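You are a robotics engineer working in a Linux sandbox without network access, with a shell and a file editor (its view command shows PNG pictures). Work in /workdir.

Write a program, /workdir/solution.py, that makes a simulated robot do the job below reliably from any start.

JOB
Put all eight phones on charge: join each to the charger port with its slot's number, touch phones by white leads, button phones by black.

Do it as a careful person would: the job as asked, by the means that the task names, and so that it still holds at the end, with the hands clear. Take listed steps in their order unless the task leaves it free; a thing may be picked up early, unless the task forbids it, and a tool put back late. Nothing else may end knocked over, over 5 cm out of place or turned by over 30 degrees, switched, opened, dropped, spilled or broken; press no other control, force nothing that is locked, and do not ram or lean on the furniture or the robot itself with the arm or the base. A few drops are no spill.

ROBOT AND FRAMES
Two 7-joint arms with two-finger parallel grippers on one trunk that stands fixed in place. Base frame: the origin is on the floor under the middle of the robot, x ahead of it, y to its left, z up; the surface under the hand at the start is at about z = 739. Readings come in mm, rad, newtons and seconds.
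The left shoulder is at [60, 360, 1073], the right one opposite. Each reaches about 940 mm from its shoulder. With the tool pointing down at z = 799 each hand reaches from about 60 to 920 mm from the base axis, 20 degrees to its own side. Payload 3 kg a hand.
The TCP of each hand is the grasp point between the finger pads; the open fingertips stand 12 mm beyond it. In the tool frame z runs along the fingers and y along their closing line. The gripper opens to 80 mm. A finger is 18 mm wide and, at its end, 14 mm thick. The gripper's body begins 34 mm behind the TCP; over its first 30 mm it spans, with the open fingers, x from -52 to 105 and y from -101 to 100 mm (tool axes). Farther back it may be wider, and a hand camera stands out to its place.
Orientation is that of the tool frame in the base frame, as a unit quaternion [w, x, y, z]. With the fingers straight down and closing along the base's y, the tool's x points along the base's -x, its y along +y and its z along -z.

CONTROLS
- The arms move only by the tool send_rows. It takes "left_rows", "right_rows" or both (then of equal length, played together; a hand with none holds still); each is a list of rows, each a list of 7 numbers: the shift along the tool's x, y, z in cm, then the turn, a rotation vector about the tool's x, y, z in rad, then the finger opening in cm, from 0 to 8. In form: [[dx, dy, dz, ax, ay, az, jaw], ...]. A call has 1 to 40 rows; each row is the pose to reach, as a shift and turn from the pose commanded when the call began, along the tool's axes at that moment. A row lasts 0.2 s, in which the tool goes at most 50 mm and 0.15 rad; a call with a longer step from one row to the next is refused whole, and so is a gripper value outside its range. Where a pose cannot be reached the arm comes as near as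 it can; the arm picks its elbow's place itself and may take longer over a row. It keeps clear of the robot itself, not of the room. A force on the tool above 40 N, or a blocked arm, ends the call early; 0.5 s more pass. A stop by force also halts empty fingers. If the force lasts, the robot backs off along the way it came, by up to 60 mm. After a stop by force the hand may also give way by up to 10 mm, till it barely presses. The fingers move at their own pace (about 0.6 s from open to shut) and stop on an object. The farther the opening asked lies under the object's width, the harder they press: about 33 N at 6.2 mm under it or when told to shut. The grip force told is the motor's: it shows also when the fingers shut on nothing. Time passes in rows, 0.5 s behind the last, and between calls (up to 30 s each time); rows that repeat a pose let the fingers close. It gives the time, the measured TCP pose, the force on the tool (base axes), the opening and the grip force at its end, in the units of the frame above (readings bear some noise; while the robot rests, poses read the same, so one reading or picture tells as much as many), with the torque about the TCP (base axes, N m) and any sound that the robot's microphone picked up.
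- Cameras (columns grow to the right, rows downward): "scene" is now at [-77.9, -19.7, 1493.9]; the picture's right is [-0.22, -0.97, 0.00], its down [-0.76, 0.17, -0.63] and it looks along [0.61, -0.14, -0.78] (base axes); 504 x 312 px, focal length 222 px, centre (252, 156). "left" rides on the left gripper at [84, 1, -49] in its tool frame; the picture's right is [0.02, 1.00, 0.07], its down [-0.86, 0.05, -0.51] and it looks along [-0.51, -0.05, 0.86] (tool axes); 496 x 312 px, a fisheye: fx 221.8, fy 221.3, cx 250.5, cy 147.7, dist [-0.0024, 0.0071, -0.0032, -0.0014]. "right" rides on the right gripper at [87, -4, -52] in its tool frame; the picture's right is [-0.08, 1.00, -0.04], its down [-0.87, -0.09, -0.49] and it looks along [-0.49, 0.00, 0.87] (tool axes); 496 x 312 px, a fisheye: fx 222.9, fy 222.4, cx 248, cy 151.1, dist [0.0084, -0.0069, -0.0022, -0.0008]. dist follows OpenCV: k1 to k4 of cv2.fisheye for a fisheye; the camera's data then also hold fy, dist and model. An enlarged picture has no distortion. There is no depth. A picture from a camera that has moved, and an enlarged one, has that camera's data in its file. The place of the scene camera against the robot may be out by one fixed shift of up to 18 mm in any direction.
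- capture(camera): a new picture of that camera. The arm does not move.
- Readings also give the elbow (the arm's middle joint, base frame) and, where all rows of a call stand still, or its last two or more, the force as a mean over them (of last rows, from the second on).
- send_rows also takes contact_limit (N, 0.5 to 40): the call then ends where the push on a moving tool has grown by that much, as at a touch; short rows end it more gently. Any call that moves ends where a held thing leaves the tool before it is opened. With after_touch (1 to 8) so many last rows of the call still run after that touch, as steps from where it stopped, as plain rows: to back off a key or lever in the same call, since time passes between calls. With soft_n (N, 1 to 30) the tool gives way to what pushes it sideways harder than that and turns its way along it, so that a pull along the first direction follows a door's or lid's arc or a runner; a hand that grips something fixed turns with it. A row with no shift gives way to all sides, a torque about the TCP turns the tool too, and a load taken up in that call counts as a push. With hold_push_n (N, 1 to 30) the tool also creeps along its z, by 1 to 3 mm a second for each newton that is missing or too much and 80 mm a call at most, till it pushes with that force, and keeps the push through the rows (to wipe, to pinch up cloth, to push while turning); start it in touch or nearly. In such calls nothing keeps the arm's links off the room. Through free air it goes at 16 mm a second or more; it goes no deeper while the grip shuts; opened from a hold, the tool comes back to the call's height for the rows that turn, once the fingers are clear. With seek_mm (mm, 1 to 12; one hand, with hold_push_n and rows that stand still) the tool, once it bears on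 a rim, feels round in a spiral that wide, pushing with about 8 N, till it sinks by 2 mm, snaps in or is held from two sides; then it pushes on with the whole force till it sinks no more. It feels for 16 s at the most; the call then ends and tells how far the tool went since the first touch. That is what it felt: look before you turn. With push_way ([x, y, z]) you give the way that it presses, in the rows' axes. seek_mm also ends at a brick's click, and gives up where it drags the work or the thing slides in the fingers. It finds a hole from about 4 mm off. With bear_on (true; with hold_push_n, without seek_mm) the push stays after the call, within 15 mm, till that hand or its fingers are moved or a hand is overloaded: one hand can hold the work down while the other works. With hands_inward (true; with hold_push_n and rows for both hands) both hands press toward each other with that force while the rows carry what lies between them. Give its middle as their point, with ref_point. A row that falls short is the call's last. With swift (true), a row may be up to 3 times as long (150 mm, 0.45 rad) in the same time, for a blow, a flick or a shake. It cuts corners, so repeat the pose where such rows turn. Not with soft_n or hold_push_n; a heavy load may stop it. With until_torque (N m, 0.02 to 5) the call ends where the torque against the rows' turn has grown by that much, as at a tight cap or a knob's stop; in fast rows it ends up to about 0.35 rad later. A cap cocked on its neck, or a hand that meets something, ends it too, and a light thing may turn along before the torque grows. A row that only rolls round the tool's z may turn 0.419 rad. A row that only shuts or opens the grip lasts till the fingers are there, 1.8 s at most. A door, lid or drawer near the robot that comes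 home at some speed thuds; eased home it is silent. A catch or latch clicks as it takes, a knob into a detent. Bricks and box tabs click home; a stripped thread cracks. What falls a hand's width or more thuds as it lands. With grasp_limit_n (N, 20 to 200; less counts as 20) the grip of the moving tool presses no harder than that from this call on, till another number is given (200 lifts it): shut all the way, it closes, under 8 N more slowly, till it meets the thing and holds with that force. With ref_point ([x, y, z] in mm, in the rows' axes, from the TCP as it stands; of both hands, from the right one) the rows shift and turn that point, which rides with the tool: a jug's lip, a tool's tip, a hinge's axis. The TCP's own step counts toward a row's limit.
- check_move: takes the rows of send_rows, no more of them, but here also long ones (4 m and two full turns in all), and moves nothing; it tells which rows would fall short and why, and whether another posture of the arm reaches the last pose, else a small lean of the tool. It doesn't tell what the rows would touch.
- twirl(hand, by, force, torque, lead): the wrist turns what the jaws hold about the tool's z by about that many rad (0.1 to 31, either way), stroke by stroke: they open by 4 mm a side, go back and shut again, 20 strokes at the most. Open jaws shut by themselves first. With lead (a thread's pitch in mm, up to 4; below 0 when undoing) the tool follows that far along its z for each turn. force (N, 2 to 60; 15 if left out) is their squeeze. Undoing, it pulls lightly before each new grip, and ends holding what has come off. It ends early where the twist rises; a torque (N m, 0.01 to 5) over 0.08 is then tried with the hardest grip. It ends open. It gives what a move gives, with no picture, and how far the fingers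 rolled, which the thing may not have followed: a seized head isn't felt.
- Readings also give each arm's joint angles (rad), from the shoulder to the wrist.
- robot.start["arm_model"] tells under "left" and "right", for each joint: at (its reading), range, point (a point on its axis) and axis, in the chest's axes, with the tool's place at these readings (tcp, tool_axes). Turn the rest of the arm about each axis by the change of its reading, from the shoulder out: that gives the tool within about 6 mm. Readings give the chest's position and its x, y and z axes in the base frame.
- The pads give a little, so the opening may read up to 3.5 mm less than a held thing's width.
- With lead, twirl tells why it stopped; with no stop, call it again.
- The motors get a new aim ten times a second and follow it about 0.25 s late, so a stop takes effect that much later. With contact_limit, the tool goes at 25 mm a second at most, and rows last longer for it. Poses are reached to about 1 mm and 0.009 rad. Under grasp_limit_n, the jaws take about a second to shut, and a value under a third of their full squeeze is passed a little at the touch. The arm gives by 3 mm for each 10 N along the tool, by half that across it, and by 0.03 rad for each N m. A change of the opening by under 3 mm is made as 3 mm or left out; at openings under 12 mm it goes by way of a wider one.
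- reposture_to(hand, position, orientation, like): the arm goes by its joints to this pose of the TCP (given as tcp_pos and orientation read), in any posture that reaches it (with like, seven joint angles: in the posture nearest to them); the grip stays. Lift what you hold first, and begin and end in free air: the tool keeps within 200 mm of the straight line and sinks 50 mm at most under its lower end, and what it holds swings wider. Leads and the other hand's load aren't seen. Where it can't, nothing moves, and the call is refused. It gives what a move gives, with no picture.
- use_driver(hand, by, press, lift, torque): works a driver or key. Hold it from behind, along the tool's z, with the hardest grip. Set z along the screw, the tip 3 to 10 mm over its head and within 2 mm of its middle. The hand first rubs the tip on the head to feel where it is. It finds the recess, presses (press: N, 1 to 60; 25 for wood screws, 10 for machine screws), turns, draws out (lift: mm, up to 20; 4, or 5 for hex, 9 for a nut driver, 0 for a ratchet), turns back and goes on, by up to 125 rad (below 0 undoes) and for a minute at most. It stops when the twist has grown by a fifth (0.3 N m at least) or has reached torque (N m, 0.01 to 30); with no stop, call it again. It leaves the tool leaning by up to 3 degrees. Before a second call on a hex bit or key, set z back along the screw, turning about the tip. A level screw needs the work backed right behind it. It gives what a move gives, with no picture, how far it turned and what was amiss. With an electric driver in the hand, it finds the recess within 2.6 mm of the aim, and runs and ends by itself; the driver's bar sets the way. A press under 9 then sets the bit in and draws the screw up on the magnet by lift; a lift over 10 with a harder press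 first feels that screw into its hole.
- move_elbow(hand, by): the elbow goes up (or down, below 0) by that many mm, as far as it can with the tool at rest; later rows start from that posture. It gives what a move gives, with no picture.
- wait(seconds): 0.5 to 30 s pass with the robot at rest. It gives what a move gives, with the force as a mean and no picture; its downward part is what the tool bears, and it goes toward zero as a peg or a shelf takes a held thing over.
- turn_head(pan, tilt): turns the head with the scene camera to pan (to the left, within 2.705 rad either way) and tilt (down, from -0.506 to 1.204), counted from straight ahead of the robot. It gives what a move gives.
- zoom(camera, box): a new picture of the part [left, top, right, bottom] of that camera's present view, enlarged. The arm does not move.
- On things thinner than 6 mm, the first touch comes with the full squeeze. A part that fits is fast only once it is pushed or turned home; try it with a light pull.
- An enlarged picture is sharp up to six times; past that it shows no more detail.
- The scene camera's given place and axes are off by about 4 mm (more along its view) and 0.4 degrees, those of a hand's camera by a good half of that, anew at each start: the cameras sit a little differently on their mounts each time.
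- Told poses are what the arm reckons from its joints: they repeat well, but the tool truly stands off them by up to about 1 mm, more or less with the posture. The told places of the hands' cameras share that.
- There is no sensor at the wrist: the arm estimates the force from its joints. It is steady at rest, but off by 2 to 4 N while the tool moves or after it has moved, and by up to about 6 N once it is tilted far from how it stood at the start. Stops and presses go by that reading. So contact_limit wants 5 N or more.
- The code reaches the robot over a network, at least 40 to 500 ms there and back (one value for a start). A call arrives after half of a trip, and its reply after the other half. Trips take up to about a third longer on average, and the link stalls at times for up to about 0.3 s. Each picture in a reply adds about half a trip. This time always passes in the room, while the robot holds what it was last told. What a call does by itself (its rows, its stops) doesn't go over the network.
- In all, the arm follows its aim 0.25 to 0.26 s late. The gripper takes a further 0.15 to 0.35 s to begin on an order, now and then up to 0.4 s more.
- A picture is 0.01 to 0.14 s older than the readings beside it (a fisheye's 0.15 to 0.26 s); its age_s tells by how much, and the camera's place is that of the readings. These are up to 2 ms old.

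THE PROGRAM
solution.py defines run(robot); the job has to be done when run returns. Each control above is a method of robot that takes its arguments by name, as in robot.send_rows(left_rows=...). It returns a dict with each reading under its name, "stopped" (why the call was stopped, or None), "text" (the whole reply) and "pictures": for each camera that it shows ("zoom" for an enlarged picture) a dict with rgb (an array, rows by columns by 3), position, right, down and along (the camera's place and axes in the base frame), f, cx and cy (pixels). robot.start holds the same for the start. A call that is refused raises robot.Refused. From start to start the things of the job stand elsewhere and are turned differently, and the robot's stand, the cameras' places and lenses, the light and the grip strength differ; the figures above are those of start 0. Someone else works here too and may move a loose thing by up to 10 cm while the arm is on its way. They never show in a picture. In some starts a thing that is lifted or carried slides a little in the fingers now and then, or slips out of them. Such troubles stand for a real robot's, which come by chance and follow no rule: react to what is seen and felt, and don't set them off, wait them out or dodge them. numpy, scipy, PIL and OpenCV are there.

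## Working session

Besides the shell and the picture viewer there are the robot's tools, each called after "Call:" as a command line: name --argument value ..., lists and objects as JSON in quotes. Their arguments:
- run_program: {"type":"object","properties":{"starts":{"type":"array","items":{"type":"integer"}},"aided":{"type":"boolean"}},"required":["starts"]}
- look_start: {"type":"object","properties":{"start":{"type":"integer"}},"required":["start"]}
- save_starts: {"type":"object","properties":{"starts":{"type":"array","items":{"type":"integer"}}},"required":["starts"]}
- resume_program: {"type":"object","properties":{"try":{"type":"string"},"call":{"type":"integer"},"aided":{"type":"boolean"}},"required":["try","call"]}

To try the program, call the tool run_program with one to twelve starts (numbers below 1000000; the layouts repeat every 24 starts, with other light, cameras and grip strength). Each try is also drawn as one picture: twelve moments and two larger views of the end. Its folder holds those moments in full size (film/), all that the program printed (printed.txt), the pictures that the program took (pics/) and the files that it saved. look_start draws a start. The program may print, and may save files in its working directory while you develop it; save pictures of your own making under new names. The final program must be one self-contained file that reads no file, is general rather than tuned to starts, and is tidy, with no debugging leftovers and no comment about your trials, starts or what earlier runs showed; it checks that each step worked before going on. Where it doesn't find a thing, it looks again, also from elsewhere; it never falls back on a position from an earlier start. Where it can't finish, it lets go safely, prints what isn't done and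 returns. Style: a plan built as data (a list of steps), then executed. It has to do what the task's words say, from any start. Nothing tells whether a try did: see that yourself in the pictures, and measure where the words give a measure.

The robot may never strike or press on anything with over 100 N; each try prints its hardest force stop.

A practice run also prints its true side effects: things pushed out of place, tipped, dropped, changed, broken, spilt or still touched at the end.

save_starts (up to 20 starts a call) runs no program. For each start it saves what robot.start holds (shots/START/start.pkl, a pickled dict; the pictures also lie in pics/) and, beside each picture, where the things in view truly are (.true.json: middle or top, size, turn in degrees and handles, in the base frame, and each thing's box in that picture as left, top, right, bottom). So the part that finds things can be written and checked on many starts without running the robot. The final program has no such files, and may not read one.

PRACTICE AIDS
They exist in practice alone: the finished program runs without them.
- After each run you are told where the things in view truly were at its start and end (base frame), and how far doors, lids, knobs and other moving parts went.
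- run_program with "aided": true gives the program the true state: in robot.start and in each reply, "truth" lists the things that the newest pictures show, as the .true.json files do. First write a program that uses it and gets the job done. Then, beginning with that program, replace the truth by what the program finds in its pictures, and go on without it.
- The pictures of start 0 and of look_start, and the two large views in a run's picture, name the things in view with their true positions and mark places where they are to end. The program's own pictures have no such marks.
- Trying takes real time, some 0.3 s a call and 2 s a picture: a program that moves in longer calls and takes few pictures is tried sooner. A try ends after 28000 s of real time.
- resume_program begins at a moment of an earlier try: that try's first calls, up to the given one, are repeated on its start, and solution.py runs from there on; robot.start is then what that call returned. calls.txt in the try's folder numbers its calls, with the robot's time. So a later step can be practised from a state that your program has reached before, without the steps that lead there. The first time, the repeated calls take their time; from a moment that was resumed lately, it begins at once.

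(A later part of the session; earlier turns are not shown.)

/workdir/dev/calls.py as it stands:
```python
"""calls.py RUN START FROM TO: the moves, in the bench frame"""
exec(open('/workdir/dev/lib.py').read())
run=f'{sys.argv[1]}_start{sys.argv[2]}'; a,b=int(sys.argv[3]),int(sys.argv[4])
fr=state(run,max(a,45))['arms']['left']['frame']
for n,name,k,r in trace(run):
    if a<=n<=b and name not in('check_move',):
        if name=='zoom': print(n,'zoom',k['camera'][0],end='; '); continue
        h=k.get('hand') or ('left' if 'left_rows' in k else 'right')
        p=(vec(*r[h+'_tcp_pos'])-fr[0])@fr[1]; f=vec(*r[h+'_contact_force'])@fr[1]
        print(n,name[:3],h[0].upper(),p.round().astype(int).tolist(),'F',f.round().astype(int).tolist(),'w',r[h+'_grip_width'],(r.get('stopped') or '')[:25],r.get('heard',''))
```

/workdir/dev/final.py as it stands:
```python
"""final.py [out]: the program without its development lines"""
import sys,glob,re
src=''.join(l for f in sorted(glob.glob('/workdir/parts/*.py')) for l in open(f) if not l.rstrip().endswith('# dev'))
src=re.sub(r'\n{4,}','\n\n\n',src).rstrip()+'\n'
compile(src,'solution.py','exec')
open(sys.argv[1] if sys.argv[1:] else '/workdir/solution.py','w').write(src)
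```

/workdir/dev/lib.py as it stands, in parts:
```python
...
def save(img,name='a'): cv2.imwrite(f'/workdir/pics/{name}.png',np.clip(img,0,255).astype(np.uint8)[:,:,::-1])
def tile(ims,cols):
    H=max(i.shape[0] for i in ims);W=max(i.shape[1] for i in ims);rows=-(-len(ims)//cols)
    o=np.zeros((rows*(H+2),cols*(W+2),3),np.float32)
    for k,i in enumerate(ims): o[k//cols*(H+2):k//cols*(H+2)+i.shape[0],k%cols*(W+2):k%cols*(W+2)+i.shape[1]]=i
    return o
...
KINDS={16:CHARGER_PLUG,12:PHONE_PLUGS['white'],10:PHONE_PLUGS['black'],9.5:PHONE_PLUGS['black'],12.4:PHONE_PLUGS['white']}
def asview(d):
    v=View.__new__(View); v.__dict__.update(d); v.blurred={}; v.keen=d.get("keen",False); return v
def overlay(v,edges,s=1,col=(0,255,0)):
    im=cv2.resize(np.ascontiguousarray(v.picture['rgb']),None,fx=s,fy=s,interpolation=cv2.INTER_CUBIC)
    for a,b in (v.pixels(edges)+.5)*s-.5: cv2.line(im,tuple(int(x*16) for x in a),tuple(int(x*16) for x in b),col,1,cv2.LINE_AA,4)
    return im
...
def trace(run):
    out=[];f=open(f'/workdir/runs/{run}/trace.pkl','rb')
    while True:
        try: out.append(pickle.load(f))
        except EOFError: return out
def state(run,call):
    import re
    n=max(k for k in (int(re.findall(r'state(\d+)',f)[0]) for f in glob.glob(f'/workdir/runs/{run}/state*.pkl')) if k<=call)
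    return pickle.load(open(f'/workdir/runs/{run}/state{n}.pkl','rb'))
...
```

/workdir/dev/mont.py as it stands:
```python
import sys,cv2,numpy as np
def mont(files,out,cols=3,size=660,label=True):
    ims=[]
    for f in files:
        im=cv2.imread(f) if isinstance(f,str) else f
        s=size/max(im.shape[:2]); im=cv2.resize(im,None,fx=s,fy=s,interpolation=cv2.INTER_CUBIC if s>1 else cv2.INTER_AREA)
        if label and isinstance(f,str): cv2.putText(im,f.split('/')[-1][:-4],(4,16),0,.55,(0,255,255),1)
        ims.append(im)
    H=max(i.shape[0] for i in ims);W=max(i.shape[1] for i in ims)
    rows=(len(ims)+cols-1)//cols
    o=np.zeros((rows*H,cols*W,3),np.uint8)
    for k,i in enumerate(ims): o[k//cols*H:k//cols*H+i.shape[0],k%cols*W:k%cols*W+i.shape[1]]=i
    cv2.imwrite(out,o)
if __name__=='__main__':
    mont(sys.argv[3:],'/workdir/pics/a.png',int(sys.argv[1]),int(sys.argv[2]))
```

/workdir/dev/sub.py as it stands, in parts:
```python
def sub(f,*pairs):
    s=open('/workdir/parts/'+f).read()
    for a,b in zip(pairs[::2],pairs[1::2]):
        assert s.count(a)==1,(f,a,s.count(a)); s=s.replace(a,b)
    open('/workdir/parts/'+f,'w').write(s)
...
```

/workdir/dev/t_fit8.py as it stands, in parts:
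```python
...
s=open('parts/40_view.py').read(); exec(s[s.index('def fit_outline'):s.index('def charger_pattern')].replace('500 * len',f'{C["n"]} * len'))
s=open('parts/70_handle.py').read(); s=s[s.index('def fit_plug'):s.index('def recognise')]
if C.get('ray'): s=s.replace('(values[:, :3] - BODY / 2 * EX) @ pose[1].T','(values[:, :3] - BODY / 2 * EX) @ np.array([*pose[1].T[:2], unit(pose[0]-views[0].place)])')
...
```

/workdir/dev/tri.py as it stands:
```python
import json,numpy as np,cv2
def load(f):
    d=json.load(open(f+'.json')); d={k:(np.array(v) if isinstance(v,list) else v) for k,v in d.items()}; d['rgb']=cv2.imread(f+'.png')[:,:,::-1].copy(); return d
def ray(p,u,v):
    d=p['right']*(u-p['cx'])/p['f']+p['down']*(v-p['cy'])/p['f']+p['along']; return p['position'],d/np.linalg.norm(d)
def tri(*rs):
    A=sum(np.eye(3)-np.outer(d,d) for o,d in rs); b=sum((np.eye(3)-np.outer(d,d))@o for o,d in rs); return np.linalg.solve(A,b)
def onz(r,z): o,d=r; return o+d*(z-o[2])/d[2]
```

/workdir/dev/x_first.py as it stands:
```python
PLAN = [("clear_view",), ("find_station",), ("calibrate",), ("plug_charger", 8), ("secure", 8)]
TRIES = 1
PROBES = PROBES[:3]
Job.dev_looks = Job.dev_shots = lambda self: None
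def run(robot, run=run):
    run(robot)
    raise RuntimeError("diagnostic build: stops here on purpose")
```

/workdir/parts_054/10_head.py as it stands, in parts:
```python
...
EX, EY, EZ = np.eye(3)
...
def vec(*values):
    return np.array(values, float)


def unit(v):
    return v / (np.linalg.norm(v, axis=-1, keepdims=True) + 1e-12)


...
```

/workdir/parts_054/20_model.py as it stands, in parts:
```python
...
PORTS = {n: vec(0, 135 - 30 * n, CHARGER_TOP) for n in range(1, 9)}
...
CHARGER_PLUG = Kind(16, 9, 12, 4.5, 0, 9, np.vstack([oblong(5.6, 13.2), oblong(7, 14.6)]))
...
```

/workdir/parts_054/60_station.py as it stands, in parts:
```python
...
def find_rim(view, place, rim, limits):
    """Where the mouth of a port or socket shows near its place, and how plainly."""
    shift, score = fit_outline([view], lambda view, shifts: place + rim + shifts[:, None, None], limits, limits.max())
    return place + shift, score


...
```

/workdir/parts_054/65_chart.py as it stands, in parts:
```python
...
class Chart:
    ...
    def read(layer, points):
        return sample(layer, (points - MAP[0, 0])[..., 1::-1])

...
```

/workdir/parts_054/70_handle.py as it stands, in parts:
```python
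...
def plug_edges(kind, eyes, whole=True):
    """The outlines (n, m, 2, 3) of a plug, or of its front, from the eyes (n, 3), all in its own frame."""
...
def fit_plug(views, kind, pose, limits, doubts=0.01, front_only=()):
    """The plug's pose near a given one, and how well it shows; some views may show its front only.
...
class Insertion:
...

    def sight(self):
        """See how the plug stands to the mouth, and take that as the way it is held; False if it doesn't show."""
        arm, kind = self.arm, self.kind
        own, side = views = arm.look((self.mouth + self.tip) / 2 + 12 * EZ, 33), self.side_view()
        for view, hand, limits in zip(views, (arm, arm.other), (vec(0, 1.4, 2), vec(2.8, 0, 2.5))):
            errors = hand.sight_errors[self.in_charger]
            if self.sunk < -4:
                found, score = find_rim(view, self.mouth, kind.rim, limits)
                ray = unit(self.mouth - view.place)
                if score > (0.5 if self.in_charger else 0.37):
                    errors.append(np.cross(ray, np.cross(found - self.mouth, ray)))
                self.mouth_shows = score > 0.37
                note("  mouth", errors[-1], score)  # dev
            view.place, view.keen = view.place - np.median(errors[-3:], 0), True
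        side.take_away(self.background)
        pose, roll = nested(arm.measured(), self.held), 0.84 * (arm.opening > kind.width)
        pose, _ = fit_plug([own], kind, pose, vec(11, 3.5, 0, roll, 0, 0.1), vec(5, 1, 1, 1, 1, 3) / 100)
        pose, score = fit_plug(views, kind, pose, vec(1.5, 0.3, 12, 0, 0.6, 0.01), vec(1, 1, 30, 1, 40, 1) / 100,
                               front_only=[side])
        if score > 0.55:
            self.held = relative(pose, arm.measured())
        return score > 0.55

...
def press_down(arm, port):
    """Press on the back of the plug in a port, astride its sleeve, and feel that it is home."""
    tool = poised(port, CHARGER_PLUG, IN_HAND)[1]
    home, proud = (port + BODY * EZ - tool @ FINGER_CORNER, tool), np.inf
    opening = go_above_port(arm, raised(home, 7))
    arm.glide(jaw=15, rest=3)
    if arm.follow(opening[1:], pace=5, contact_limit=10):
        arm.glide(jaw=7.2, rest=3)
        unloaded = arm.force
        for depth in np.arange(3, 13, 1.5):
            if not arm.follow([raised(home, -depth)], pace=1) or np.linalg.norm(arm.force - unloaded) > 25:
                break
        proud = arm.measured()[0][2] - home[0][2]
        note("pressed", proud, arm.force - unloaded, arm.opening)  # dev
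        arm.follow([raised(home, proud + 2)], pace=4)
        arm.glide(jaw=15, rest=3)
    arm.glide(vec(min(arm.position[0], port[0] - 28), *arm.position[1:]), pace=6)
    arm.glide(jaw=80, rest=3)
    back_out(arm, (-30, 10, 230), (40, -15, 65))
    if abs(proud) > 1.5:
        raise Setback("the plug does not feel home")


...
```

Call:
run_program --starts '[117,110]' --aided true

```text
start 117: the program crashed; ended at 231 s after 177 calls; force stops 0; side effects: ch lead4 a is still touched; ch lead4 is still touched; picture: runs/055_start117/film.png
truly, at the start (base frame, mm): charging lead middle [463.0, 297.0, 739.0]; charger plug middle [473.0, 187.0, 742.0], turned -164.0 degrees; phone plug middle [513.0, 200.0, 741.0], turned -164.0 degrees; charging lead middle [613.0, 208.0, 739.0]; charger plug middle [659.0, 105.0, 742.0], turned -135.0 degrees; phone plug middle [688.0, 135.0, 741.0], turned -135.0 degrees; charging lead middle [560.0, -388.0, 740.0]; charger plug middle [519.0, -287.0, 742.0], turned 9.0 degrees; phone plug middle [560.0, -276.0, 741.0], turned 10.0 degrees; charging lead middle [647.0, -395.0, 739.0]; charger plug middle [638.0, -284.0, 742.0], turned -6.0 degrees; phone plug middle [680.0, -290.0, 741.0], turned -6.0 degrees; charging lead middle [327.0, 161.0, 739.0]; charger plug middle [308.0, 52.0, 742.0], turned -179.0 degrees; phone plug middle [350.0, 50.0, 742.0], turned -179.0 degrees; charging lead middle [363.0, 300.0, 739.0]
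truly, at the end (base frame, mm): charging lead middle [463.0, 297.0, 739.0]; charger plug middle [473.0, 187.0, 742.0], turned -164.0 degrees; phone plug middle [513.0, 200.0, 741.0], turned -164.0 degrees; charging lead middle [613.0, 208.0, 739.0]; charger plug middle [659.0, 105.0, 742.0], turned -135.0 degrees; phone plug middle [688.0, 135.0, 741.0], turned -135.0 degrees; charging lead middle [560.0, -388.0, 740.0]; charger plug middle [519.0, -287.0, 742.0], turned 9.0 degrees; phone plug middle [560.0, -276.0, 741.0], turned 10.0 degrees; charging lead middle [647.0, -395.0, 739.0]; charger plug middle [638.0, -284.0, 742.0], turned -6.0 degrees; phone plug middle [680.0, -290.0, 741.0], turned -6.0 degrees; charging lead middle [425.0, -115.0, 823.0]; charger plug middle [425.0, -127.0, 884.0], turned -83.0 degrees; phone plug middle [363.0, 21.0, 742.0], turned -161.0 degrees; charging lead middle [363.0, 300.0, 739.0]
Not done: plug_charger 8 (the plug does not go in)
Not done: secure 8 (an earlier step failed)
Traceback (most recent call last):
  File "solution.py", line 2215, in run
    raise RuntimeError("diagnostic build: stops here on purpose")
RuntimeError: diagnostic build: stops here on purpose

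start 110: the program crashed; ended at 290 s after 163 calls; force stops 0; side effects: none; picture: runs/055_start110/film.png
truly, at the start (base frame, mm): charging lead middle [538.0, 218.0, 751.0]; charger plug middle [502.0, 114.0, 750.0], turned 174.0 degrees; phone plug middle [544.0, 112.0, 749.0], turned 174.0 degrees; charging lead middle [542.0, 283.0, 747.0]; charger plug middle [557.0, 173.0, 750.0], turned -161.0 degrees; phone plug middle [597.0, 188.0, 749.0], turned -161.0 degrees; charging lead middle [507.0, -450.0, 747.0]; charger plug middle [499.0, -339.0, 750.0], turned -6.0 degrees; phone plug middle [540.0, -345.0, 749.0], turned -6.0 degrees; charging lead middle [659.0, -365.0, 747.0]; charging lead middle [310.0, 194.0, 747.0]; charger plug middle [318.0, 83.0, 750.0], turned -165.0 degrees; phone plug middle [359.0, 92.0, 750.0], turned -165.0 degrees; charging lead middle [446.0, 292.0, 747.0]; charger plug middle [437.0, 182.0, 750.0], turned -174.0 degrees; phone plug middle [479.0, 184.0, 750.0], turned -174.0 degrees
truly, at the end (base frame, mm): charging lead middle [538.0, 218.0, 751.0]; charger plug middle [502.0, 114.0, 750.0], turned 174.0 degrees; phone plug middle [544.0, 112.0, 749.0], turned 174.0 degrees; charging lead middle [542.0, 283.0, 747.0]; charger plug middle [557.0, 173.0, 750.0], turned -161.0 degrees; phone plug middle [597.0, 188.0, 749.0], turned -161.0 degrees; charging lead middle [507.0, -450.0, 747.0]; charger plug middle [499.0, -339.0, 750.0], turned -6.0 degrees; phone plug middle [540.0, -345.0, 749.0], turned -6.0 degrees; charging lead middle [659.0, -365.0, 747.0]; charging lead middle [438.0, -161.0, 783.0]; charger plug middle [462.0, -189.0, 787.0], turned -90.0 degrees; phone plug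 middle [374.0, -6.0, 750.0], turned -167.0 degrees; charging lead middle [446.0, 292.0, 747.0]; charger plug middle [437.0, 182.0, 750.0], turned -174.0 degrees; phone plug middle [479.0, 184.0, 750.0], turned -174.0 degrees
Traceback (most recent call last):
  File "solution.py", line 2215, in run
    raise RuntimeError("diagnostic build: stops here on purpose")
RuntimeError: diagnostic build: stops here on purpose
```

```bash
cd /workdir && cp solution_054.txt solution.py; grep -v -E "identify|lies|STEP" runs/055_start117/log.txt | awk -F'[][ ]' '$2>=70 || /calibrated/' | cut -c1-330 | head -50; python dev/calls.py 055 117 103 121 | cut -c1-120; echo; grep -E "calibrated|SEATED|pressed|touch|mouth|setback" runs/055_start110/log.txt | cut -c1-260
```

```text
[39 43s] calibrated 117 0.27 3 [-1.02 -3.88 -3.04  1.21 -0.38  1.27 -2.38  0.17  0.47 -0.93 -1.55 -0.8  -1.63  0.64 -0.54  0.47  0.01  0.47  0.11 -0.27] [457.26 -45.32 738.96] 0.11
[39 43s] calibrated 121 0.27 2 [-0.03 -0.07 -0.04  0.16 -0.48  1.34 -2.43  0.24  0.59 -1.08 -1.42 -0.71 -1.72  0.72 -0.71  0.3  -0.03  0.5   0.1  -0.17] [457.24 -45.39 738.92] 0.11
[77 112s] offered [-120.     28.38  435.  ] 15.10 [ 0.54 -0.5   0.1   2.62  1.66  1.09 -1.15]
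[77 112s] plans right [0.27 0.27 0.28]
[83 124s] closed right 16 15.10 45.2 [-2.68  0.29  4.  ]
[101 150s] watch 1.40 [  8.49 180.5  160.33] [-1.21  0.66  1.38  2.7   2.29  0.61  1.03]
[105 151s]   mouth [0. 0. 0.] 0.42
[105 151s]   mouth [ 0.15  0.39 -0.84] 0.73
[105 151s] fit 104 16 0.84 [-1.2   0.28  0.  ] [ 0.    0.   -0.15]
[105 151s] fit 104 16 0.74 [-1.08 -0.15 -1.02] [-0.   -1.45  0.24]
[109 154s]   mouth [0. 0. 0.] 0.43
[109 154s]   mouth [-0.09  0.48 -0.95] 0.69
[109 154s] fit 108 16 0.92 [ 1.33 -0.03  0.  ] [ 0.   0.  -0.9]
[109 154s] fit 108 16 0.79 [ 0.01 -0.   -0.13] [0.   0.21 0.04]
[115 164s]   probe (0, 0) 1.21 [-0.46  2.26 12.3 ] [-0.11 -0.14 -1.21]
[116 165s]   push 1.21 [-0.03  4.33 16.  ] 15.10
[117 166s]   rock [0. 1. 0.] 0.93 [ 1.08  4.31 18.6 ]
[118 167s]   rock [-0. -1. -0.] 1.12 [-0.17  4.85 17.3 ]
[119 168s]   rock [1. 0. 0.] 0.68 [ 2.58  5.15 19.2 ]
[120 169s]   rock [-1. -0. -0.] 1.27 [ 1.74  3.93 17.9 ]
[121 170s]   rock [0. 0. 0.] 1.11 [-0.39  3.77 17.1 ]
[122 170s]   push 1.10 [ 2.6   4.44 25.2 ] 15.10
[123 172s]   no snap, sunk 1.11 1.11 [-0.46  0.13 -1.11]
[128 176s]   mouth [0. 0. 0.] 0.41
[128 176s]   mouth [ 0.11  0.42 -0.9 ] 0.71
[128 176s] fit 127 16 0.82 [ 0.35  0.09 -0.  ] [0.   0.   0.83]
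[128 176s] fit 127 16 0.69 [-1.52 -0.02  0.19] [0.   0.2  0.32]
[132 179s]   mouth [0. 0. 0.] 0.50
[132 179s]   mouth [-0.04  0.49 -0.98] 0.68
[132 179s] fit 131 16 0.93 [ 1.22 -0.17  0.  ] [ 0.    0.   -0.95]
[132 179s] fit 131 16 0.80 [-0.05  0.07  2.18] [-0.   -1.99  0.68]
[140 190s]   probe (0, 0) 1.16 [ 0.74  1.23 12.3 ] [ 0.09  0.42 -1.16]
[141 191s]   push 1.25 [ 2.07  5.1  16.8 ] 15.10
[142 192s]   rock [0. 1. 0.] 1.39 [ 1.1   4.51 15.3 ]
[143 193s]   rock [-0. -1. -0.] 1.35 [ 1.95  4.01 16.7 ]
[144 194s]   rock [1. 0. 0.] 1.02 [ 1.14  4.9  15.8 ]
[145 195s]   rock [-1. -0. -0.] 1.52 [ 3.37  3.25 15.7 ]
[146 196s]   rock [0. 0. 0.] 1.45 [ 3.25  3.97 15.9 ]
[147 197s]   push 1.44 [ 3.9   5.31 24.2 ] 15.10
[148 198s]   push 1.43 [ 3.75  5.73 30.6 ] 15.10
[149 199s]   no snap, sunk 1.48 1.48 [ 0.04  0.03 -1.48]
[154 202s]   mouth [0. 0. 0.] 0.42
[154 202s]   mouth [ 0.05  0.42 -0.88] 0.71
[154 202s] fit 153 16 0.85 [-0.09  0.22  0.  ] [0.   0.   0.34]
[154 202s] fit 153 16 0.69 [-0.46 -0.14 -3.16] [0.   5.63 0.24]
[158 206s]   mouth [0. 0. 0.] 0.46
[158 206s]   mouth [-0.07  0.41 -0.82] 0.69
[158 206s] fit 157 16 0.88 [0.71 0.09 0.  ] [ 0.    0.   -1.19]
[158 206s] fit 157 16 0.78 [-0.09 -0.02  1.24] [ 0.   -6.86 -0.04]
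[166 218s]   probe (0, 0) 1.33 [ 1.43  1.15 11.6 ] [ 0.09 -0.07 -1.33]
103 sen R [-20, -102, 78] F [0, 2, -1] w 15.1  
104 zoom r; 105 zoom l; 106 sen R [-20, -102, 68] F [1, 2, -1] w 15.1  
107 sen R [-1, -102, 68] F [1, 2, -1] w 15.1  
108 zoom r; 109 zoom l; 110 sen R [-39, -93, 77] F [1, 3, -2] w 15.1  
111 sen R [-39, -92, 64] F [2, 2, -1] w 15.1  
112 sen R [6, -102, 64] F [0, 3, -1] w 15.1  
113 sen R [-1, -105, 64] F [2, 2, -2] w 15.1  
114 sen R [-1, -105, 64] F [2, 2, -2] w 15.1  
115 sen R [-1, -105, 62] F [2, 4, 10] w 15.1  
116 sen R [-1, -105, 62] F [0, 4, 16] w 15.1  
117 sen R [0, -105, 62] F [1, 4, 19] w 15.1  
118 sen R [-3, -105, 62] F [0, 5, 17] w 15.1  
119 sen R [-1, -106, 62] F [3, 5, 19] w 15.1  
120 sen R [-1, -103, 62] F [2, 4, 18] w 15.1  
121 sen R [-1, -105, 62] F [0, 4, 17] w 15.1  

[39 43s] calibrated 114 0.24 20 [ 0.05 -0.86 -4.95  3.91  0.01 -0.34  0.88 -0.52 -0.01  0.35  0.35 -1.7   2.91 -0.92  1.2  -1.48  0.19 -0.08 -0.23  0.22] [461.02 -82.81 746.05] 0.00
[39 43s] calibrated 114 0.25 15 [ 0.05 -0.01 -0.06  0.08 -0.09 -0.19  1.13 -0.37  0.1   0.29  0.23 -1.67  3.05 -0.89  1.32 -1.47  0.24 -0.15 -0.26  0.11] [461.07 -82.82 745.99] 0.00
[65 96s] touch 0.17 [-1.5  -0.09  2.  ]
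[115 197s]   mouth [-0.29 -0.69 -0.77] 0.65
[115 197s]   mouth [ 0.08 -0.01 -0.01] 0.66
[119 200s]   mouth [-0.15 -0.67 -0.46] 0.63
[119 200s]   mouth [ 0.    0.05 -0.11] 0.66
[129 214s] SEATED 16 (0, 0) 9.15 16.40 [-0.3  -0.13 -9.15]
[157 273s] pressed -1.08 [-1.79  1.81 26.2 ] 7.80
```

```bash
cd /workdir && cat > /tmp/t.py <<'E'
exec(open('/workdir/dev/lib.py').read())
for run,cs in (('055_start117',(78,83,103,107,113,114,115,116,122,139,140,148,166)),('055_start110',(117,123,124,125,126,129))):
  fr=state(run,100)['arms']['right']['frame']
  for c,n,k,r in trace(run):
    if c in cs and 'right_tcp_pos' in r:
        T=fr[1].T@Rotation.from_quat(np.roll(r['right_orientation'],-1)).as_matrix(); tcp=(vec(*r['right_tcp_pos'])-fr[0])@fr[1]
        print(c,'tcp',tcp.round(1),'y',T[:,1].round(3),'z',T[:,2].round(2),end=' | ')
        for t in r.get('truth') or []:
            p=(vec(*t['centre'])-fr[0])@fr[1]
            if t['name']=='charger plug' and p[2]>25:
                print(p.round(1),{a:b for a,b in t.items() if a not in('name','centre','corners','box','boxes','size')},end='')
        print()
        if c in (115,125): print('   joints',r['right_joint angles'],'torque',(vec(*r['right_ft_torque'])@fr[1]).round(2))
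E
python /tmp/t.py | cut -c1-330
cat > /tmp/u.py <<'E'
exec(open('/workdir/dev/lib.py').read())
ims=[]
for c in (108,131):
    *vs,w,found,pose,lim=pickle.load(open(f'/workdir/runs/055_start117/fit{c}.pkl','rb'))
    for d in vs:
        v=asview(d); e=plug_edges(CHARGER_PLUG,((v.place-found[0])@found[1])[None])[0]@found[1].T+found[0]
        e=np.vstack([e,PORTS[8]+CHARGER_PLUG.rim[8:],PORTS[7]+CHARGER_PLUG.rim[8:]])
        im=overlay(v,e,2); k=480/max(im.shape[:2]); ims.append(cv2.resize(im,None,fx=k,fy=k,interpolation=cv2.INTER_AREA)); print(v.place)
save(tile(ims[:3],3))
E
python /tmp/u.py
```

```text
78 tcp [-157.2 -583.4  446.3] y [ 0.76  0.65 -0.  ] z [-0.  0. -1.] | [-113.5   21.9  441.1] {'yaw': 8.0, 'tilt': 57, 'foot_top_z': [1161.0, 1198.0]}
83 tcp [-103.4   15.   447.9] y [-0.62 -0.    0.79] z [-0.37  0.88 -0.29] | [-113.5   21.9  440.1] {'yaw': 8.0, 'tilt': 57, 'foot_top_z': [1160.0, 1198.0]}
103 tcp [ -20.1 -101.7   77.7] y [-0.01  1.   -0.  ] z [ 0.56  0.   -0.83] | [ -19.8 -105.1   64.1] {'yaw': -83.0, 'tilt': 1, 'foot_top_z': [783.0, 824.0]}
107 tcp [  -0.6 -102.4   68.5] y [-0.  1.  0.] z [ 0.58  0.   -0.81] | [   0.3 -105.3   55.1] {'yaw': -83.0, 'tilt': 0, 'foot_top_z': [774.0, 815.0]}
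113 tcp [  -1.4 -104.8   63.8] y [-0.    1.   -0.01] z [ 0.58 -0.01 -0.81] | [  -0.  -108.3   51.1] {'yaw': -83.0, 'tilt': 1, 'foot_top_z': [769.0, 810.0]}
114 tcp [  -1.4 -104.7   63.7] y [-0.    1.   -0.01] z [ 0.58 -0.01 -0.81] | [  -0.  -108.3   51.1] {'yaw': -83.0, 'tilt': 1, 'foot_top_z': [769.0, 810.0]}
115 tcp [  -1.3 -104.8   61.7] y [-0.    1.   -0.02] z [ 0.58 -0.01 -0.81] | [  -0.  -108.3   49.1] {'yaw': -83.0, 'tilt': 1, 'foot_top_z': [767.0, 808.0]}
   joints [-1.114, -1.103, 2.059, 2.487, 2.321, 0.419, -1.038] torque [ 0.05 -0.1  -0.15]
116 tcp [  -1.2 -104.8   61.7] y [-0.    1.   -0.02] z [ 0.58 -0.01 -0.81] | [  -0.  -108.3   49.1] {'yaw': -83.0, 'tilt': 1, 'foot_top_z': [767.0, 808.0]}
122 tcp [  -1.6 -104.7   61.8] y [ 0.01  1.   -0.02] z [ 0.59 -0.02 -0.81] | [  -0.  -108.3   49.1] {'yaw': -83.0, 'tilt': 1, 'foot_top_z': [767.0, 808.0]}
139 tcp [  -3.9 -104.7   63.6] y [0.   1.   0.01] z [ 0.61  0.   -0.79] | [  -2.  -108.    50.1] {'yaw': -83.0, 'tilt': 2, 'foot_top_z': [769.0, 810.0]}
140 tcp [  -3.9 -104.6   61.9] y [0.   1.   0.01] z [ 0.61  0.   -0.79] | [  -3.  -107.9   49.1] {'yaw': -83.0, 'tilt': 2, 'foot_top_z': [767.0, 808.0]}
148 tcp [  -3.9 -104.8   61.6] y [0.01 1.   0.  ] z [ 0.62 -0.   -0.79] | [  -2.  -108.    49.1] {'yaw': -83.0, 'tilt': 2, 'foot_top_z': [767.0, 808.0]}
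166 tcp [  -2.4 -104.8   61.6] y [ 0.    1.   -0.01] z [ 0.63 -0.01 -0.78] | [  -1.  -108.1   49.1] {'yaw': -83.0, 'tilt': 3, 'foot_top_z': [767.0, 808.0]}
117 tcp [  -3.9 -102.7   70.9] y [-0.    1.    0.01] z [ 0.63  0.01 -0.77] | [  -0.5 -103.2   57. ] {'yaw': -89.0, 'tilt': 1, 'foot_top_z': [782.0, 823.0]}
123 tcp [  -4.1 -105.5   65. ] y [-0.  1.  0.] z [ 0.65  0.   -0.76] | [  -0.6 -106.2   51. ] {'yaw': -89.0, 'tilt': 2, 'foot_top_z': [776.0, 817.0]}
124 tcp [  -4.1 -104.3   64.8] y [-0.  1.  0.] z [ 0.65  0.   -0.76] | [  -0.6 -105.2   51. ] {'yaw': -89.0, 'tilt': 2, 'foot_top_z': [776.0, 818.0]}
125 tcp [  -4.8 -104.6   60.7] y [-0.  1.  0.] z [ 0.66  0.   -0.76] | [  -1.6 -105.2   47. ] {'yaw': -89.0, 'tilt': 2, 'foot_top_z': [772.0, 813.0]}
   joints [-1.03, -1.204, 2.051, 2.571, 2.484, 0.435, -0.998] torque [0.1  0.14 0.34]
126 tcp [  -4.8 -104.9   58.8] y [0. 1. 0.] z [ 0.66  0.   -0.75] | [  -1.6 -105.2   45. ] {'yaw': -89.0, 'tilt': 2, 'foot_top_z': [770.0, 812.0]}
129 tcp [  -4.8 -105.2   54.8] y [0. 1. 0.] z [ 0.66  0.   -0.75] | [  -1.6 -106.2   41. ] {'yaw': -89.0, 'tilt': 2, 'foot_top_z': [766.0, 807.0]}
[-109.43  -98.47   57.23]
[ 61.03 252.35 205.92]
[-109.44  -97.66   58.13]
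[ 61.08 252.26 206.02]
```

View /workdir/pics/a.png

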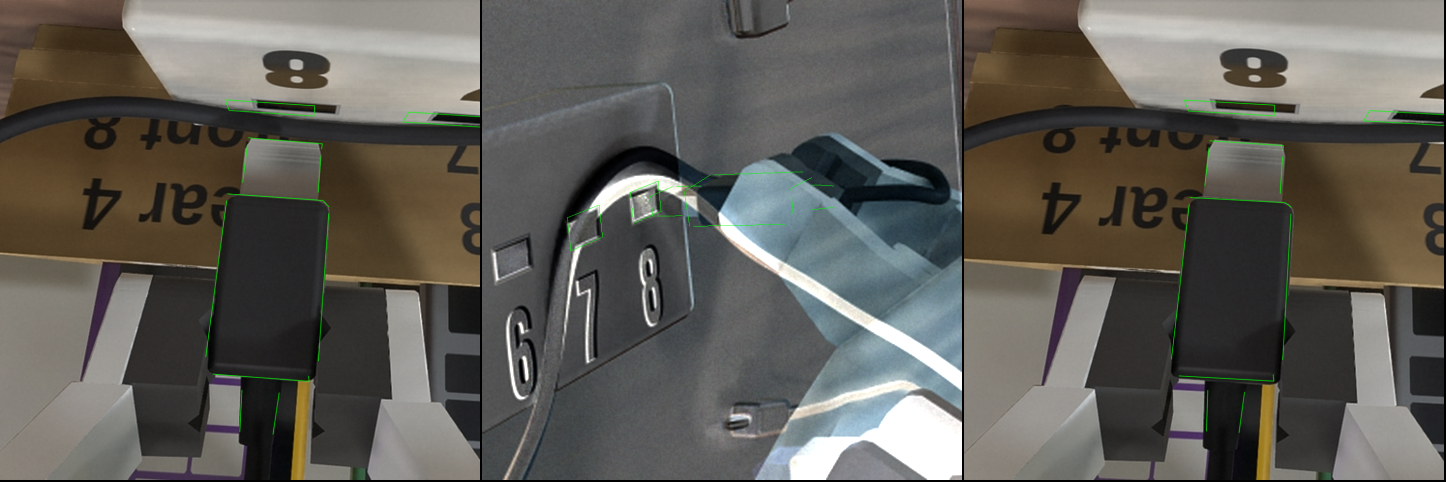

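```bash
cd /workdir; grep -n -A42 "^def fit_outline" parts/40_view.py; python - <<'E'
import itertools
for s in (110,111):
    L=[l.split() for l in open(f'/workdir/runs/054_start{s}/calls.txt')]
    print(s,[len(list(g)) for k,g in itertools.groupby(L,key=lambda c:c[3]) if k=='send_rows'][-(72 if s==110 else 8):])
E
grep -h pressed runs/053_start*/log.txt | awk '$4>1' 
cat > /tmp/t.py <<'E'
exec(open('/workdir/dev/lib.py').read())
def note(*a): pass
F=sorted(glob.glob('/workdir/runs/055_start117/fit*.pkl'))
G=sorted(glob.glob('/workdir/runs/053_start*/fit*.pkl')+glob.glob('/workdir/runs/047_start*/fit*.pkl')); np.random.default_rng(0).shuffle(G)
out=[]; t0=time.time()
for f in (F+G)[int(sys.argv[1])::2]:
    if time.time()-t0>100: break
    *vs,w,found,pose,lim=pickle.load(open(f,'rb')); v=asview(vs[0]); v.keen=False; kind=KINDS[w]
    run=f.split('/')[-2]; c=int(f.split('fit')[-1][:-4]); S=PORTS if w==16 else state(run,c)['job']['sockets']
    mouth=min(S.values(),key=lambda m:np.linalg.norm((m-found[0])[:2]))
    if found[0][2]-kind.pin-mouth[2]<4: continue
    a,sa=find_rim(v,mouth,kind.rim,vec(0,1.4,2)); b,sb=find_rim(v,mouth,kind.rim,vec(0,5.5,2))
    d,sd=find_rim(v,mouth+3.5*EY,kind.rim,vec(0,1.4,2)); e,se=find_rim(v,mouth+3.5*EY,kind.rim,vec(0,5.5,2))
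    out.append((run,c,w,(a-mouth)[1],sa,(b-mouth)[1],sb,(d-mouth)[1],sd,(e-mouth)[1],se))
pickle.dump(out,open(f'/tmp/w{sys.argv[1]}.pkl','wb'))
E
(OMP_NUM_THREADS=1 python /tmp/t.py 0 &  OMP_NUM_THREADS=1 python /tmp/t.py 1; wait)
cat > /tmp/v.py <<'E'
import pickle,numpy as np
np.set_printoptions(precision=2,suppress=True)
O=pickle.load(open('/tmp/w0.pkl','rb'))+pickle.load(open('/tmp/w1.pkl','rb'))
for o in O:
    if '055' in o[0]: print(o[1],np.array(o[3:7]))
for w in (16,12.5,9.5):
    P=[o for o in O if o[2]==w and '055' not in o[0]]; A=np.array([o[3:] for o in P]); far=np.abs(A[:,2]-A[:,0])>0.8
    print(w,len(A),'narrow',np.percentile(A[:,1],[5,25,50]),'wide differs',far.sum(),'| shifted 3.5: narrow score',np.percentile(A[:,5],[5,50,95]),'wide finds',np.mean(np.abs(A[:,6]-A[:,0])<0.5).round(2))
    for i in sorted(np.flatnonzero(far),key=lambda i:-A[i,3])[:8]: print('   ',P[i][0],P[i][1],A[i,:4])
E
python /tmp/v.py
```

```text
77:def fit_outline(views, outline, limits, reach, doubts=0.01):
78-    """The values within their limits whose outline lies best on the views' edges, and how well.
79-
80-    outline maps a view and values (n, k) to edges (n, m, 2, 3); reach tells how many mm it may be off;
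81-    doubts tell how much worse each value counts at its limit.
82-    """
83-    random = np.random.default_rng(0)
84-    tries = random.uniform(-1, 1, ((1200 if views[0].keen else 500) * len(limits), len(limits)))
85-    for width in np.geomspace(max(reach / 12, 0.3), 0.04, 4 * len(limits)):
86-        scores = np.mean([view.edge_fit(outline(view, tries * limits), width).mean(1) for view in views], 0)
87-        best = tries[np.argsort(np.sum(doubts * tries ** 2, 1) - scores)[:20]]
88-        base, one, another = best[random.integers(20, size=(3, 250))]
89-        jitter = random.normal(0, width / reach, base.shape)
90-        tries = np.vstack([best, np.clip(base + 0.6 * (one - another) + jitter, -1, 1)])
91-
92-    def misses(shares, steps):
93-        middles = [view.pixels(outline(view, shares[None] * limits)[0]).mean(1) for view in views]
94-        return np.concatenate([*(((middle - pixel) * across).sum(1)
95-                                 for middle, (pixel, across) in zip(middles, steps)), 0.5 * shares])
96-
97-    shares = best[0]
98-    for _ in range(3):
99-        steps = [view.nearest_steps(outline(view, shares[None] * limits)[0]) for view in views]
100-        shares = least_squares(misses, shares, args=(steps,), bounds=(-1.5, 1.5), loss="cauchy", f_scale=0.5).x
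101-    return shares * limits, scores.max()
102-
103-
104-def charger_pattern(step):
105-    """The charger's top from above: white, with dark ports and numbers, on a darker bench."""
106-    x, y = np.moveaxis(grid(span(42, step), span(150, step)), -1, 0)
107-    off_port = np.where(np.abs(y) < 120, np.abs(y % 30 - 15), 99)
108-    pattern = np.where((np.abs(x + 3) < 27) & (np.abs(y) < 127), 1.0, 0.25)
109-    pattern[(np.abs(x) < 3) & (off_port < 6.5)] = 0.1
110-    pattern[(np.abs(x + 18) < 9) & (off_port < 4.5)] = 0.4
111-    return cv2.GaussianBlur(pattern.astype(np.float32), (0, 0), 0.8)
112-
113-
114-def match_charger(view, around, reach, yaws, rises, step):
115-    """Likeness, and the bench frame within the view's frame, of the best match."""
116-    pattern = charger_pattern(step)
117-    plane = grid(span(reach[0] + 42, step), span(reach[1] + 150, step), [CHARGER_TOP])[:, :, 0]
118-    best = (-1.0, None)
119-    for yaw in yaws:
110 [16, 17, 17, 16, 17, 17, 17, 17, 16, 17, 17, 17, 16, 17, 17, 17, 17, 17, 17, 17, 17, 17, 17, 17, 17, 17, 17, 17, 17, 16, 17, 17, 17, 17, 17, 17, 16, 17, 17, 17, 17, 17, 17, 17, 17, 17, 17, 17, 17, 17, 17, 17, 17, 17, 17, 17, 17, 17, 17, 17, 17, 17, 17, 17, 17, 17, 17, 17, 17, 17, 17, 17]
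111 [14, 17, 16, 15, 15, 16, 16, 16]
[3187 4628s] pressed 2.63 [-0.64 -1.48 28.  ] 7.00
[1664 2810s] pressed 4.33 [-1.64 -0.67  1.5 ] 7.20
[1677 2849s] pressed 3.13 [ 2.51 -0.95  1.3 ] 11.40
[2075 3296s] pressed 4.60 [ 1.3   0.05 27.2 ] 6.20
[1936 3234s] pressed 1.22 [-3.23  2.91 29.4 ] 6.80
[1693 3044s] pressed 7.72 [ 1.65  0.31 -0.6 ] 11.20
104 [2.1  0.42 4.29 0.73]
127 [0.34 0.41 4.42 0.69]
153 [1.7  0.42 3.98 0.69]
108 [2.1  0.43 4.28 0.69]
131 [1.08 0.5  4.13 0.7 ]
157 [0.52 0.46 3.64 0.69]
16 425 narrow [0.33 0.6  0.66] wide differs 25 | shifted 3.5: narrow score [0.29 0.43 0.49] wide finds 0.94
    053_start103 1494 [1.67 0.62 5.46 0.68]
    053_start103 1491 [1.59 0.58 5.24 0.63]
    053_start103 1274 [ 1.72  0.55 -4.27  0.6 ]
    047_start91 319 [ 0.    0.7  -4.22  0.57]
    047_start88 725 [0.86 0.51 4.83 0.46]
    053_start103 1521 [-0.07  0.67 -6.42  0.44]
    053_start106 2270 [ 0.14  0.42 -5.19  0.42]
    047_start91 763 [-2.1   0.36 -5.99  0.38]
12.5 264 narrow [0.24 0.42 0.48] wide differs 51 | shifted 3.5: narrow score [0.23 0.3  0.4 ] wide finds 0.79
    047_start93 1511 [ 0.25  0.61 -0.74  0.62]
    047_start87 1889 [1.59 0.57 3.68 0.61]
    047_start87 1871 [-1.23  0.56 -4.71  0.61]
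    047_start93 1454 [-0.13  0.58 -1.74  0.6 ]
    047_start95 1396 [0.02 0.49 1.78 0.58]
    047_start93 1447 [ 0.27  0.52 -1.64  0.55]
    053_start106 1207 [-0.07  0.42 -2.44  0.53]
    047_start87 1853 [-0.92  0.48 -4.73  0.53]
9.5 203 narrow [0.55 0.6  0.64] wide differs 35 | shifted 3.5: narrow score [0.33 0.42 0.51] wide finds 0.69
    053_start107 646 [-0.12  0.62  5.48  0.63]
    047_start91 205 [0.01 0.68 0.83 0.56]
    053_start96 202 [0.01 0.67 2.83 0.51]
    047_start95 510 [0.09 0.62 1.71 0.51]
    053_start107 196 [-0.05  0.67  2.18  0.5 ]
    053_start103 195 [0.08 0.44 4.44 0.5 ]
    047_start93 361 [-0.16  0.66  1.25  0.5 ]
    053_start99 416 [ 0.    0.58 -2.43  0.48]
```

```bash
cd /workdir && python - <<'E'
import pickle,numpy as np
O=pickle.load(open('/tmp/w0.pkl','rb'))+pickle.load(open('/tmp/w1.pkl','rb'))
print([(o[0],o[1],o[2],round(float(o[5]),1)) for o in O if o[4]<0.55 and o[6]>max(o[4]+0.12,0.58)])
E
cat > /tmp/e.py <<'E'
exec(open('/workdir/dev/sub.py').read())
sub('70_handle.py','''    def sight(self):
        """See how''','''    def find_mouth(self, view, limits, errors):
        """Add to a camera's errors how far off it sees the mouth; a plain sight of it far aside counts twice."""
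        (found, score), weight = find_rim(view, self.mouth, self.kind.rim, limits), 1
        if score < 0.55 and limits[1]:
            aside, plainness = find_rim(view, self.mouth, self.kind.rim, limits + 4.1 * EY)
            if plainness > max(score + 0.12, 0.58):
                found, score, weight = aside, plainness, 2
        ray = unit(self.mouth - view.place)
        if score > (0.5 if self.in_charger else 0.37):
            errors.extend([np.cross(ray, np.cross(found - self.mouth, ray))] * weight)
        self.mouth_shows = score > 0.37
        note("  mouth", errors[-1], score, "ASIDE" * (weight - 1))  # dev

    def sight(self):
        """See how''','''                found, score = find_rim(view, self.mouth, kind.rim, limits)
                ray = unit(self.mouth - view.place)
                if score > (0.5 if self.in_charger else 0.37):
                    errors.append(np.cross(ray, np.cross(found - self.mouth, ray)))
                self.mouth_shows = score > 0.37
                note("  mouth", errors[-1], score)  # dev
''','''                self.find_mouth(view, limits, errors)
''','''        pose, _ = fit_plug([own], kind, pose, vec(11, 3.5, 0, roll, 0, 0.1), vec(5, 1, 1, 1, 1, 3) / 100)
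''','''        across = max(3.5, 1.5 + np.abs(arm.sight_errors[self.in_charger][-3:])[:, 1].max())
        pose, _ = fit_plug([own], kind, pose, vec(11, across, 0, roll, 0, 0.1), vec(5, 1, 1, 1, 1, 3) / 100)
''','''    if abs(proud) > 1.5:''','''    if not -3.5 < proud < 2:''')
E
python /tmp/e.py; sed -i 's/("plug_charger", 8), ("secure", 8)/("connect", 8), ("plug_charger", 7), ("secure", 8)/' dev/x_first.py; python dev/mk.py dev/x_first.py; python -c "import solution"
```

```text
[('055_start117', 104, 16, 4.3), ('055_start117', 127, 16, 4.4), ('055_start117', 153, 16, 4.0), ('055_start117', 108, 16, 4.3), ('055_start117', 131, 16, 4.1), ('055_start117', 157, 16, 3.6)]
```

Call:
run_program --starts '[117]' --aided true

```text
start 117: the program crashed; ended at 487 s after 327 calls; force stops 0; side effects: none; picture: runs/056_start117/film.png
truly, at the start (base frame, mm): charging lead middle [463.0, 297.0, 739.0]; charger plug middle [473.0, 187.0, 742.0], turned -164.0 degrees; phone plug middle [513.0, 200.0, 741.0], turned -164.0 degrees; charging lead middle [613.0, 208.0, 739.0]; charger plug middle [659.0, 105.0, 742.0], turned -135.0 degrees; phone plug middle [688.0, 135.0, 741.0], turned -135.0 degrees; charging lead middle [560.0, -388.0, 740.0]; charger plug middle [519.0, -287.0, 742.0], turned 9.0 degrees; phone plug middle [560.0, -276.0, 741.0], turned 10.0 degrees; charging lead middle [647.0, -395.0, 739.0]; charger plug middle [638.0, -284.0, 742.0], turned -6.0 degrees; phone plug middle [680.0, -290.0, 741.0], turned -6.0 degrees; charging lead middle [327.0, 161.0, 739.0]; charger plug middle [308.0, 52.0, 742.0], turned -179.0 degrees; phone plug middle [350.0, 50.0, 742.0], turned -179.0 degrees; charging lead middle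 [363.0, 300.0, 739.0]
truly, at the end (base frame, mm): charging lead middle [463.0, 297.0, 739.0]; charger plug middle [473.0, 187.0, 742.0], turned -164.0 degrees; phone plug middle [513.0, 200.0, 741.0], turned -164.0 degrees; charging lead middle [613.0, 208.0, 739.0]; phone plug middle [688.0, 135.0, 741.0], turned -135.0 degrees; charging lead middle [560.0, -388.0, 740.0]; charger plug middle [519.0, -287.0, 742.0], turned 9.0 degrees; phone plug middle [560.0, -276.0, 741.0], turned 10.0 degrees; charging lead middle [647.0, -395.0, 739.0]; charger plug middle [638.0, -284.0, 742.0], turned -6.0 degrees; phone plug middle [680.0, -290.0, 741.0], turned -6.0 degrees; charging lead middle [519.0, -160.0, 829.0]; charger plug middle [470.0, -150.0, 779.0], turned -84.0 degrees; phone plug middle [563.0, -166.0, 873.0], turned 97.0 degrees; charging lead middle [445.0, -84.0, 776.0]; charger plug middle [467.0, -119.0, 779.0], turned -83.0 degrees
Traceback (most recent call last):
  File "solution.py", line 2224, in run
    raise RuntimeError("diagnostic build: stops here on purpose")
RuntimeError: diagnostic build: stops here on purpose
```

```bash
cd /workdir && grep -E "mouth|SEATED|pressed|probe|RESIGHT|etback|STOP" runs/056_start117/log.txt | cut -c1-120; rm -rf parts_057; cp -r parts parts_057; python dev/final.py; python dev/chk.py solution.py; grep -n -i -E "dev\b|truth|note\(|pickle|open\(|diagnos" solution.py; python -c "import solution"; diff solution_054.txt solution.py
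```

```text
[105 147s]   mouth [ 0.17  4.13 -0.28] 0.73 ASIDE
[105 147s]   mouth [ 0.51 -0.05 -0.08] 0.74 
[109 150s]   mouth [ 0.37  4.73 -0.48] 0.70 ASIDE
[109 150s]   mouth [ 0.11  0.   -0.04] 0.63 
[115 160s]   probe (0, 0) 3.14 [1.02 0.09 5.4 ] [-0.4  -0.66 -3.14]
[119 164s] SEATED 16 (0, 0) 9.35 15.00 [-0.43 -0.9  -9.35]
[190 271s]   mouth [ 0.16  3.9  -0.03] 0.73 ASIDE
[190 271s]   mouth [ 0.2  -0.13  0.2 ] 0.67 
[193 273s]   mouth [0.48 2.97 0.9 ] 0.72 ASIDE
[193 273s]   mouth [ 0.14 -0.15  0.25] 0.67 
[196 278s]   probe (0, 0) 4.28 [ 0.47 -0.35  3.  ] [ 0.1   0.14 -4.28]
[203 285s] SEATED 9.50 (0, 0) 14.47 19.10 [ -0.01   0.38 -14.47]
[276 394s]   mouth [ 0.04  4.73 -0.87] 0.70 ASIDE
[276 394s]   mouth [ 0.84 -0.04 -0.21] 0.72 
[280 397s]   mouth [-0.04  1.15 -1.09] 0.58 
[280 397s]   mouth [ 0.81 -0.08 -0.12] 0.66 
[286 407s]   probe (0, 0) 2.88 [-3.95 -3.1   7.4 ] [-0.9  -0.6  -2.88]
[292 413s] SEATED 16 (0, 0) 9.39 18.00 [-0.77 -0.82 -9.39]
[321 470s] pressed -1.21 [-0.34  5.27 26.  ] 9.00
2090 lines; longest 120
1456a1457,1468
>     def find_mouth(self, view, limits, errors):
>         """Add to a camera's errors how far off it sees the mouth; a plain sight of it far aside counts twice."""
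>         (found, score), weight = find_rim(view, self.mouth, self.kind.rim, limits), 1
>         if score < 0.55 and limits[1]:
>             aside, plainness = find_rim(view, self.mouth, self.kind.rim, limits + 4.1 * EY)
>             if plainness > max(score + 0.12, 0.58):
>                 found, score, weight = aside, plainness, 2
>         ray = unit(self.mouth - view.place)
>         if score > (0.5 if self.in_charger else 0.37):
>             errors.extend([np.cross(ray, np.cross(found - self.mouth, ray))] * weight)
>         self.mouth_shows = score > 0.37
> 
1464,1468c1476
<                 found, score = find_rim(view, self.mouth, kind.rim, limits)
<                 ray = unit(self.mouth - view.place)
<                 if score > (0.5 if self.in_charger else 0.37):
<                     errors.append(np.cross(ray, np.cross(found - self.mouth, ray)))
<                 self.mouth_shows = score > 0.37
---
>                 self.find_mouth(view, limits, errors)
1472c1480,1481
<         pose, _ = fit_plug([own], kind, pose, vec(11, 3.5, 0, roll, 0, 0.1), vec(5, 1, 1, 1, 1, 3) / 100)
---
>         across = max(3.5, 1.5 + np.abs(arm.sight_errors[self.in_charger][-3:])[:, 1].max())
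>         pose, _ = fit_plug([own], kind, pose, vec(11, across, 0, roll, 0, 0.1), vec(5, 1, 1, 1, 1, 3) / 100)
1669c1678
<     if abs(proud) > 1.5:
---
>     if not -3.5 < proud < 2:
```

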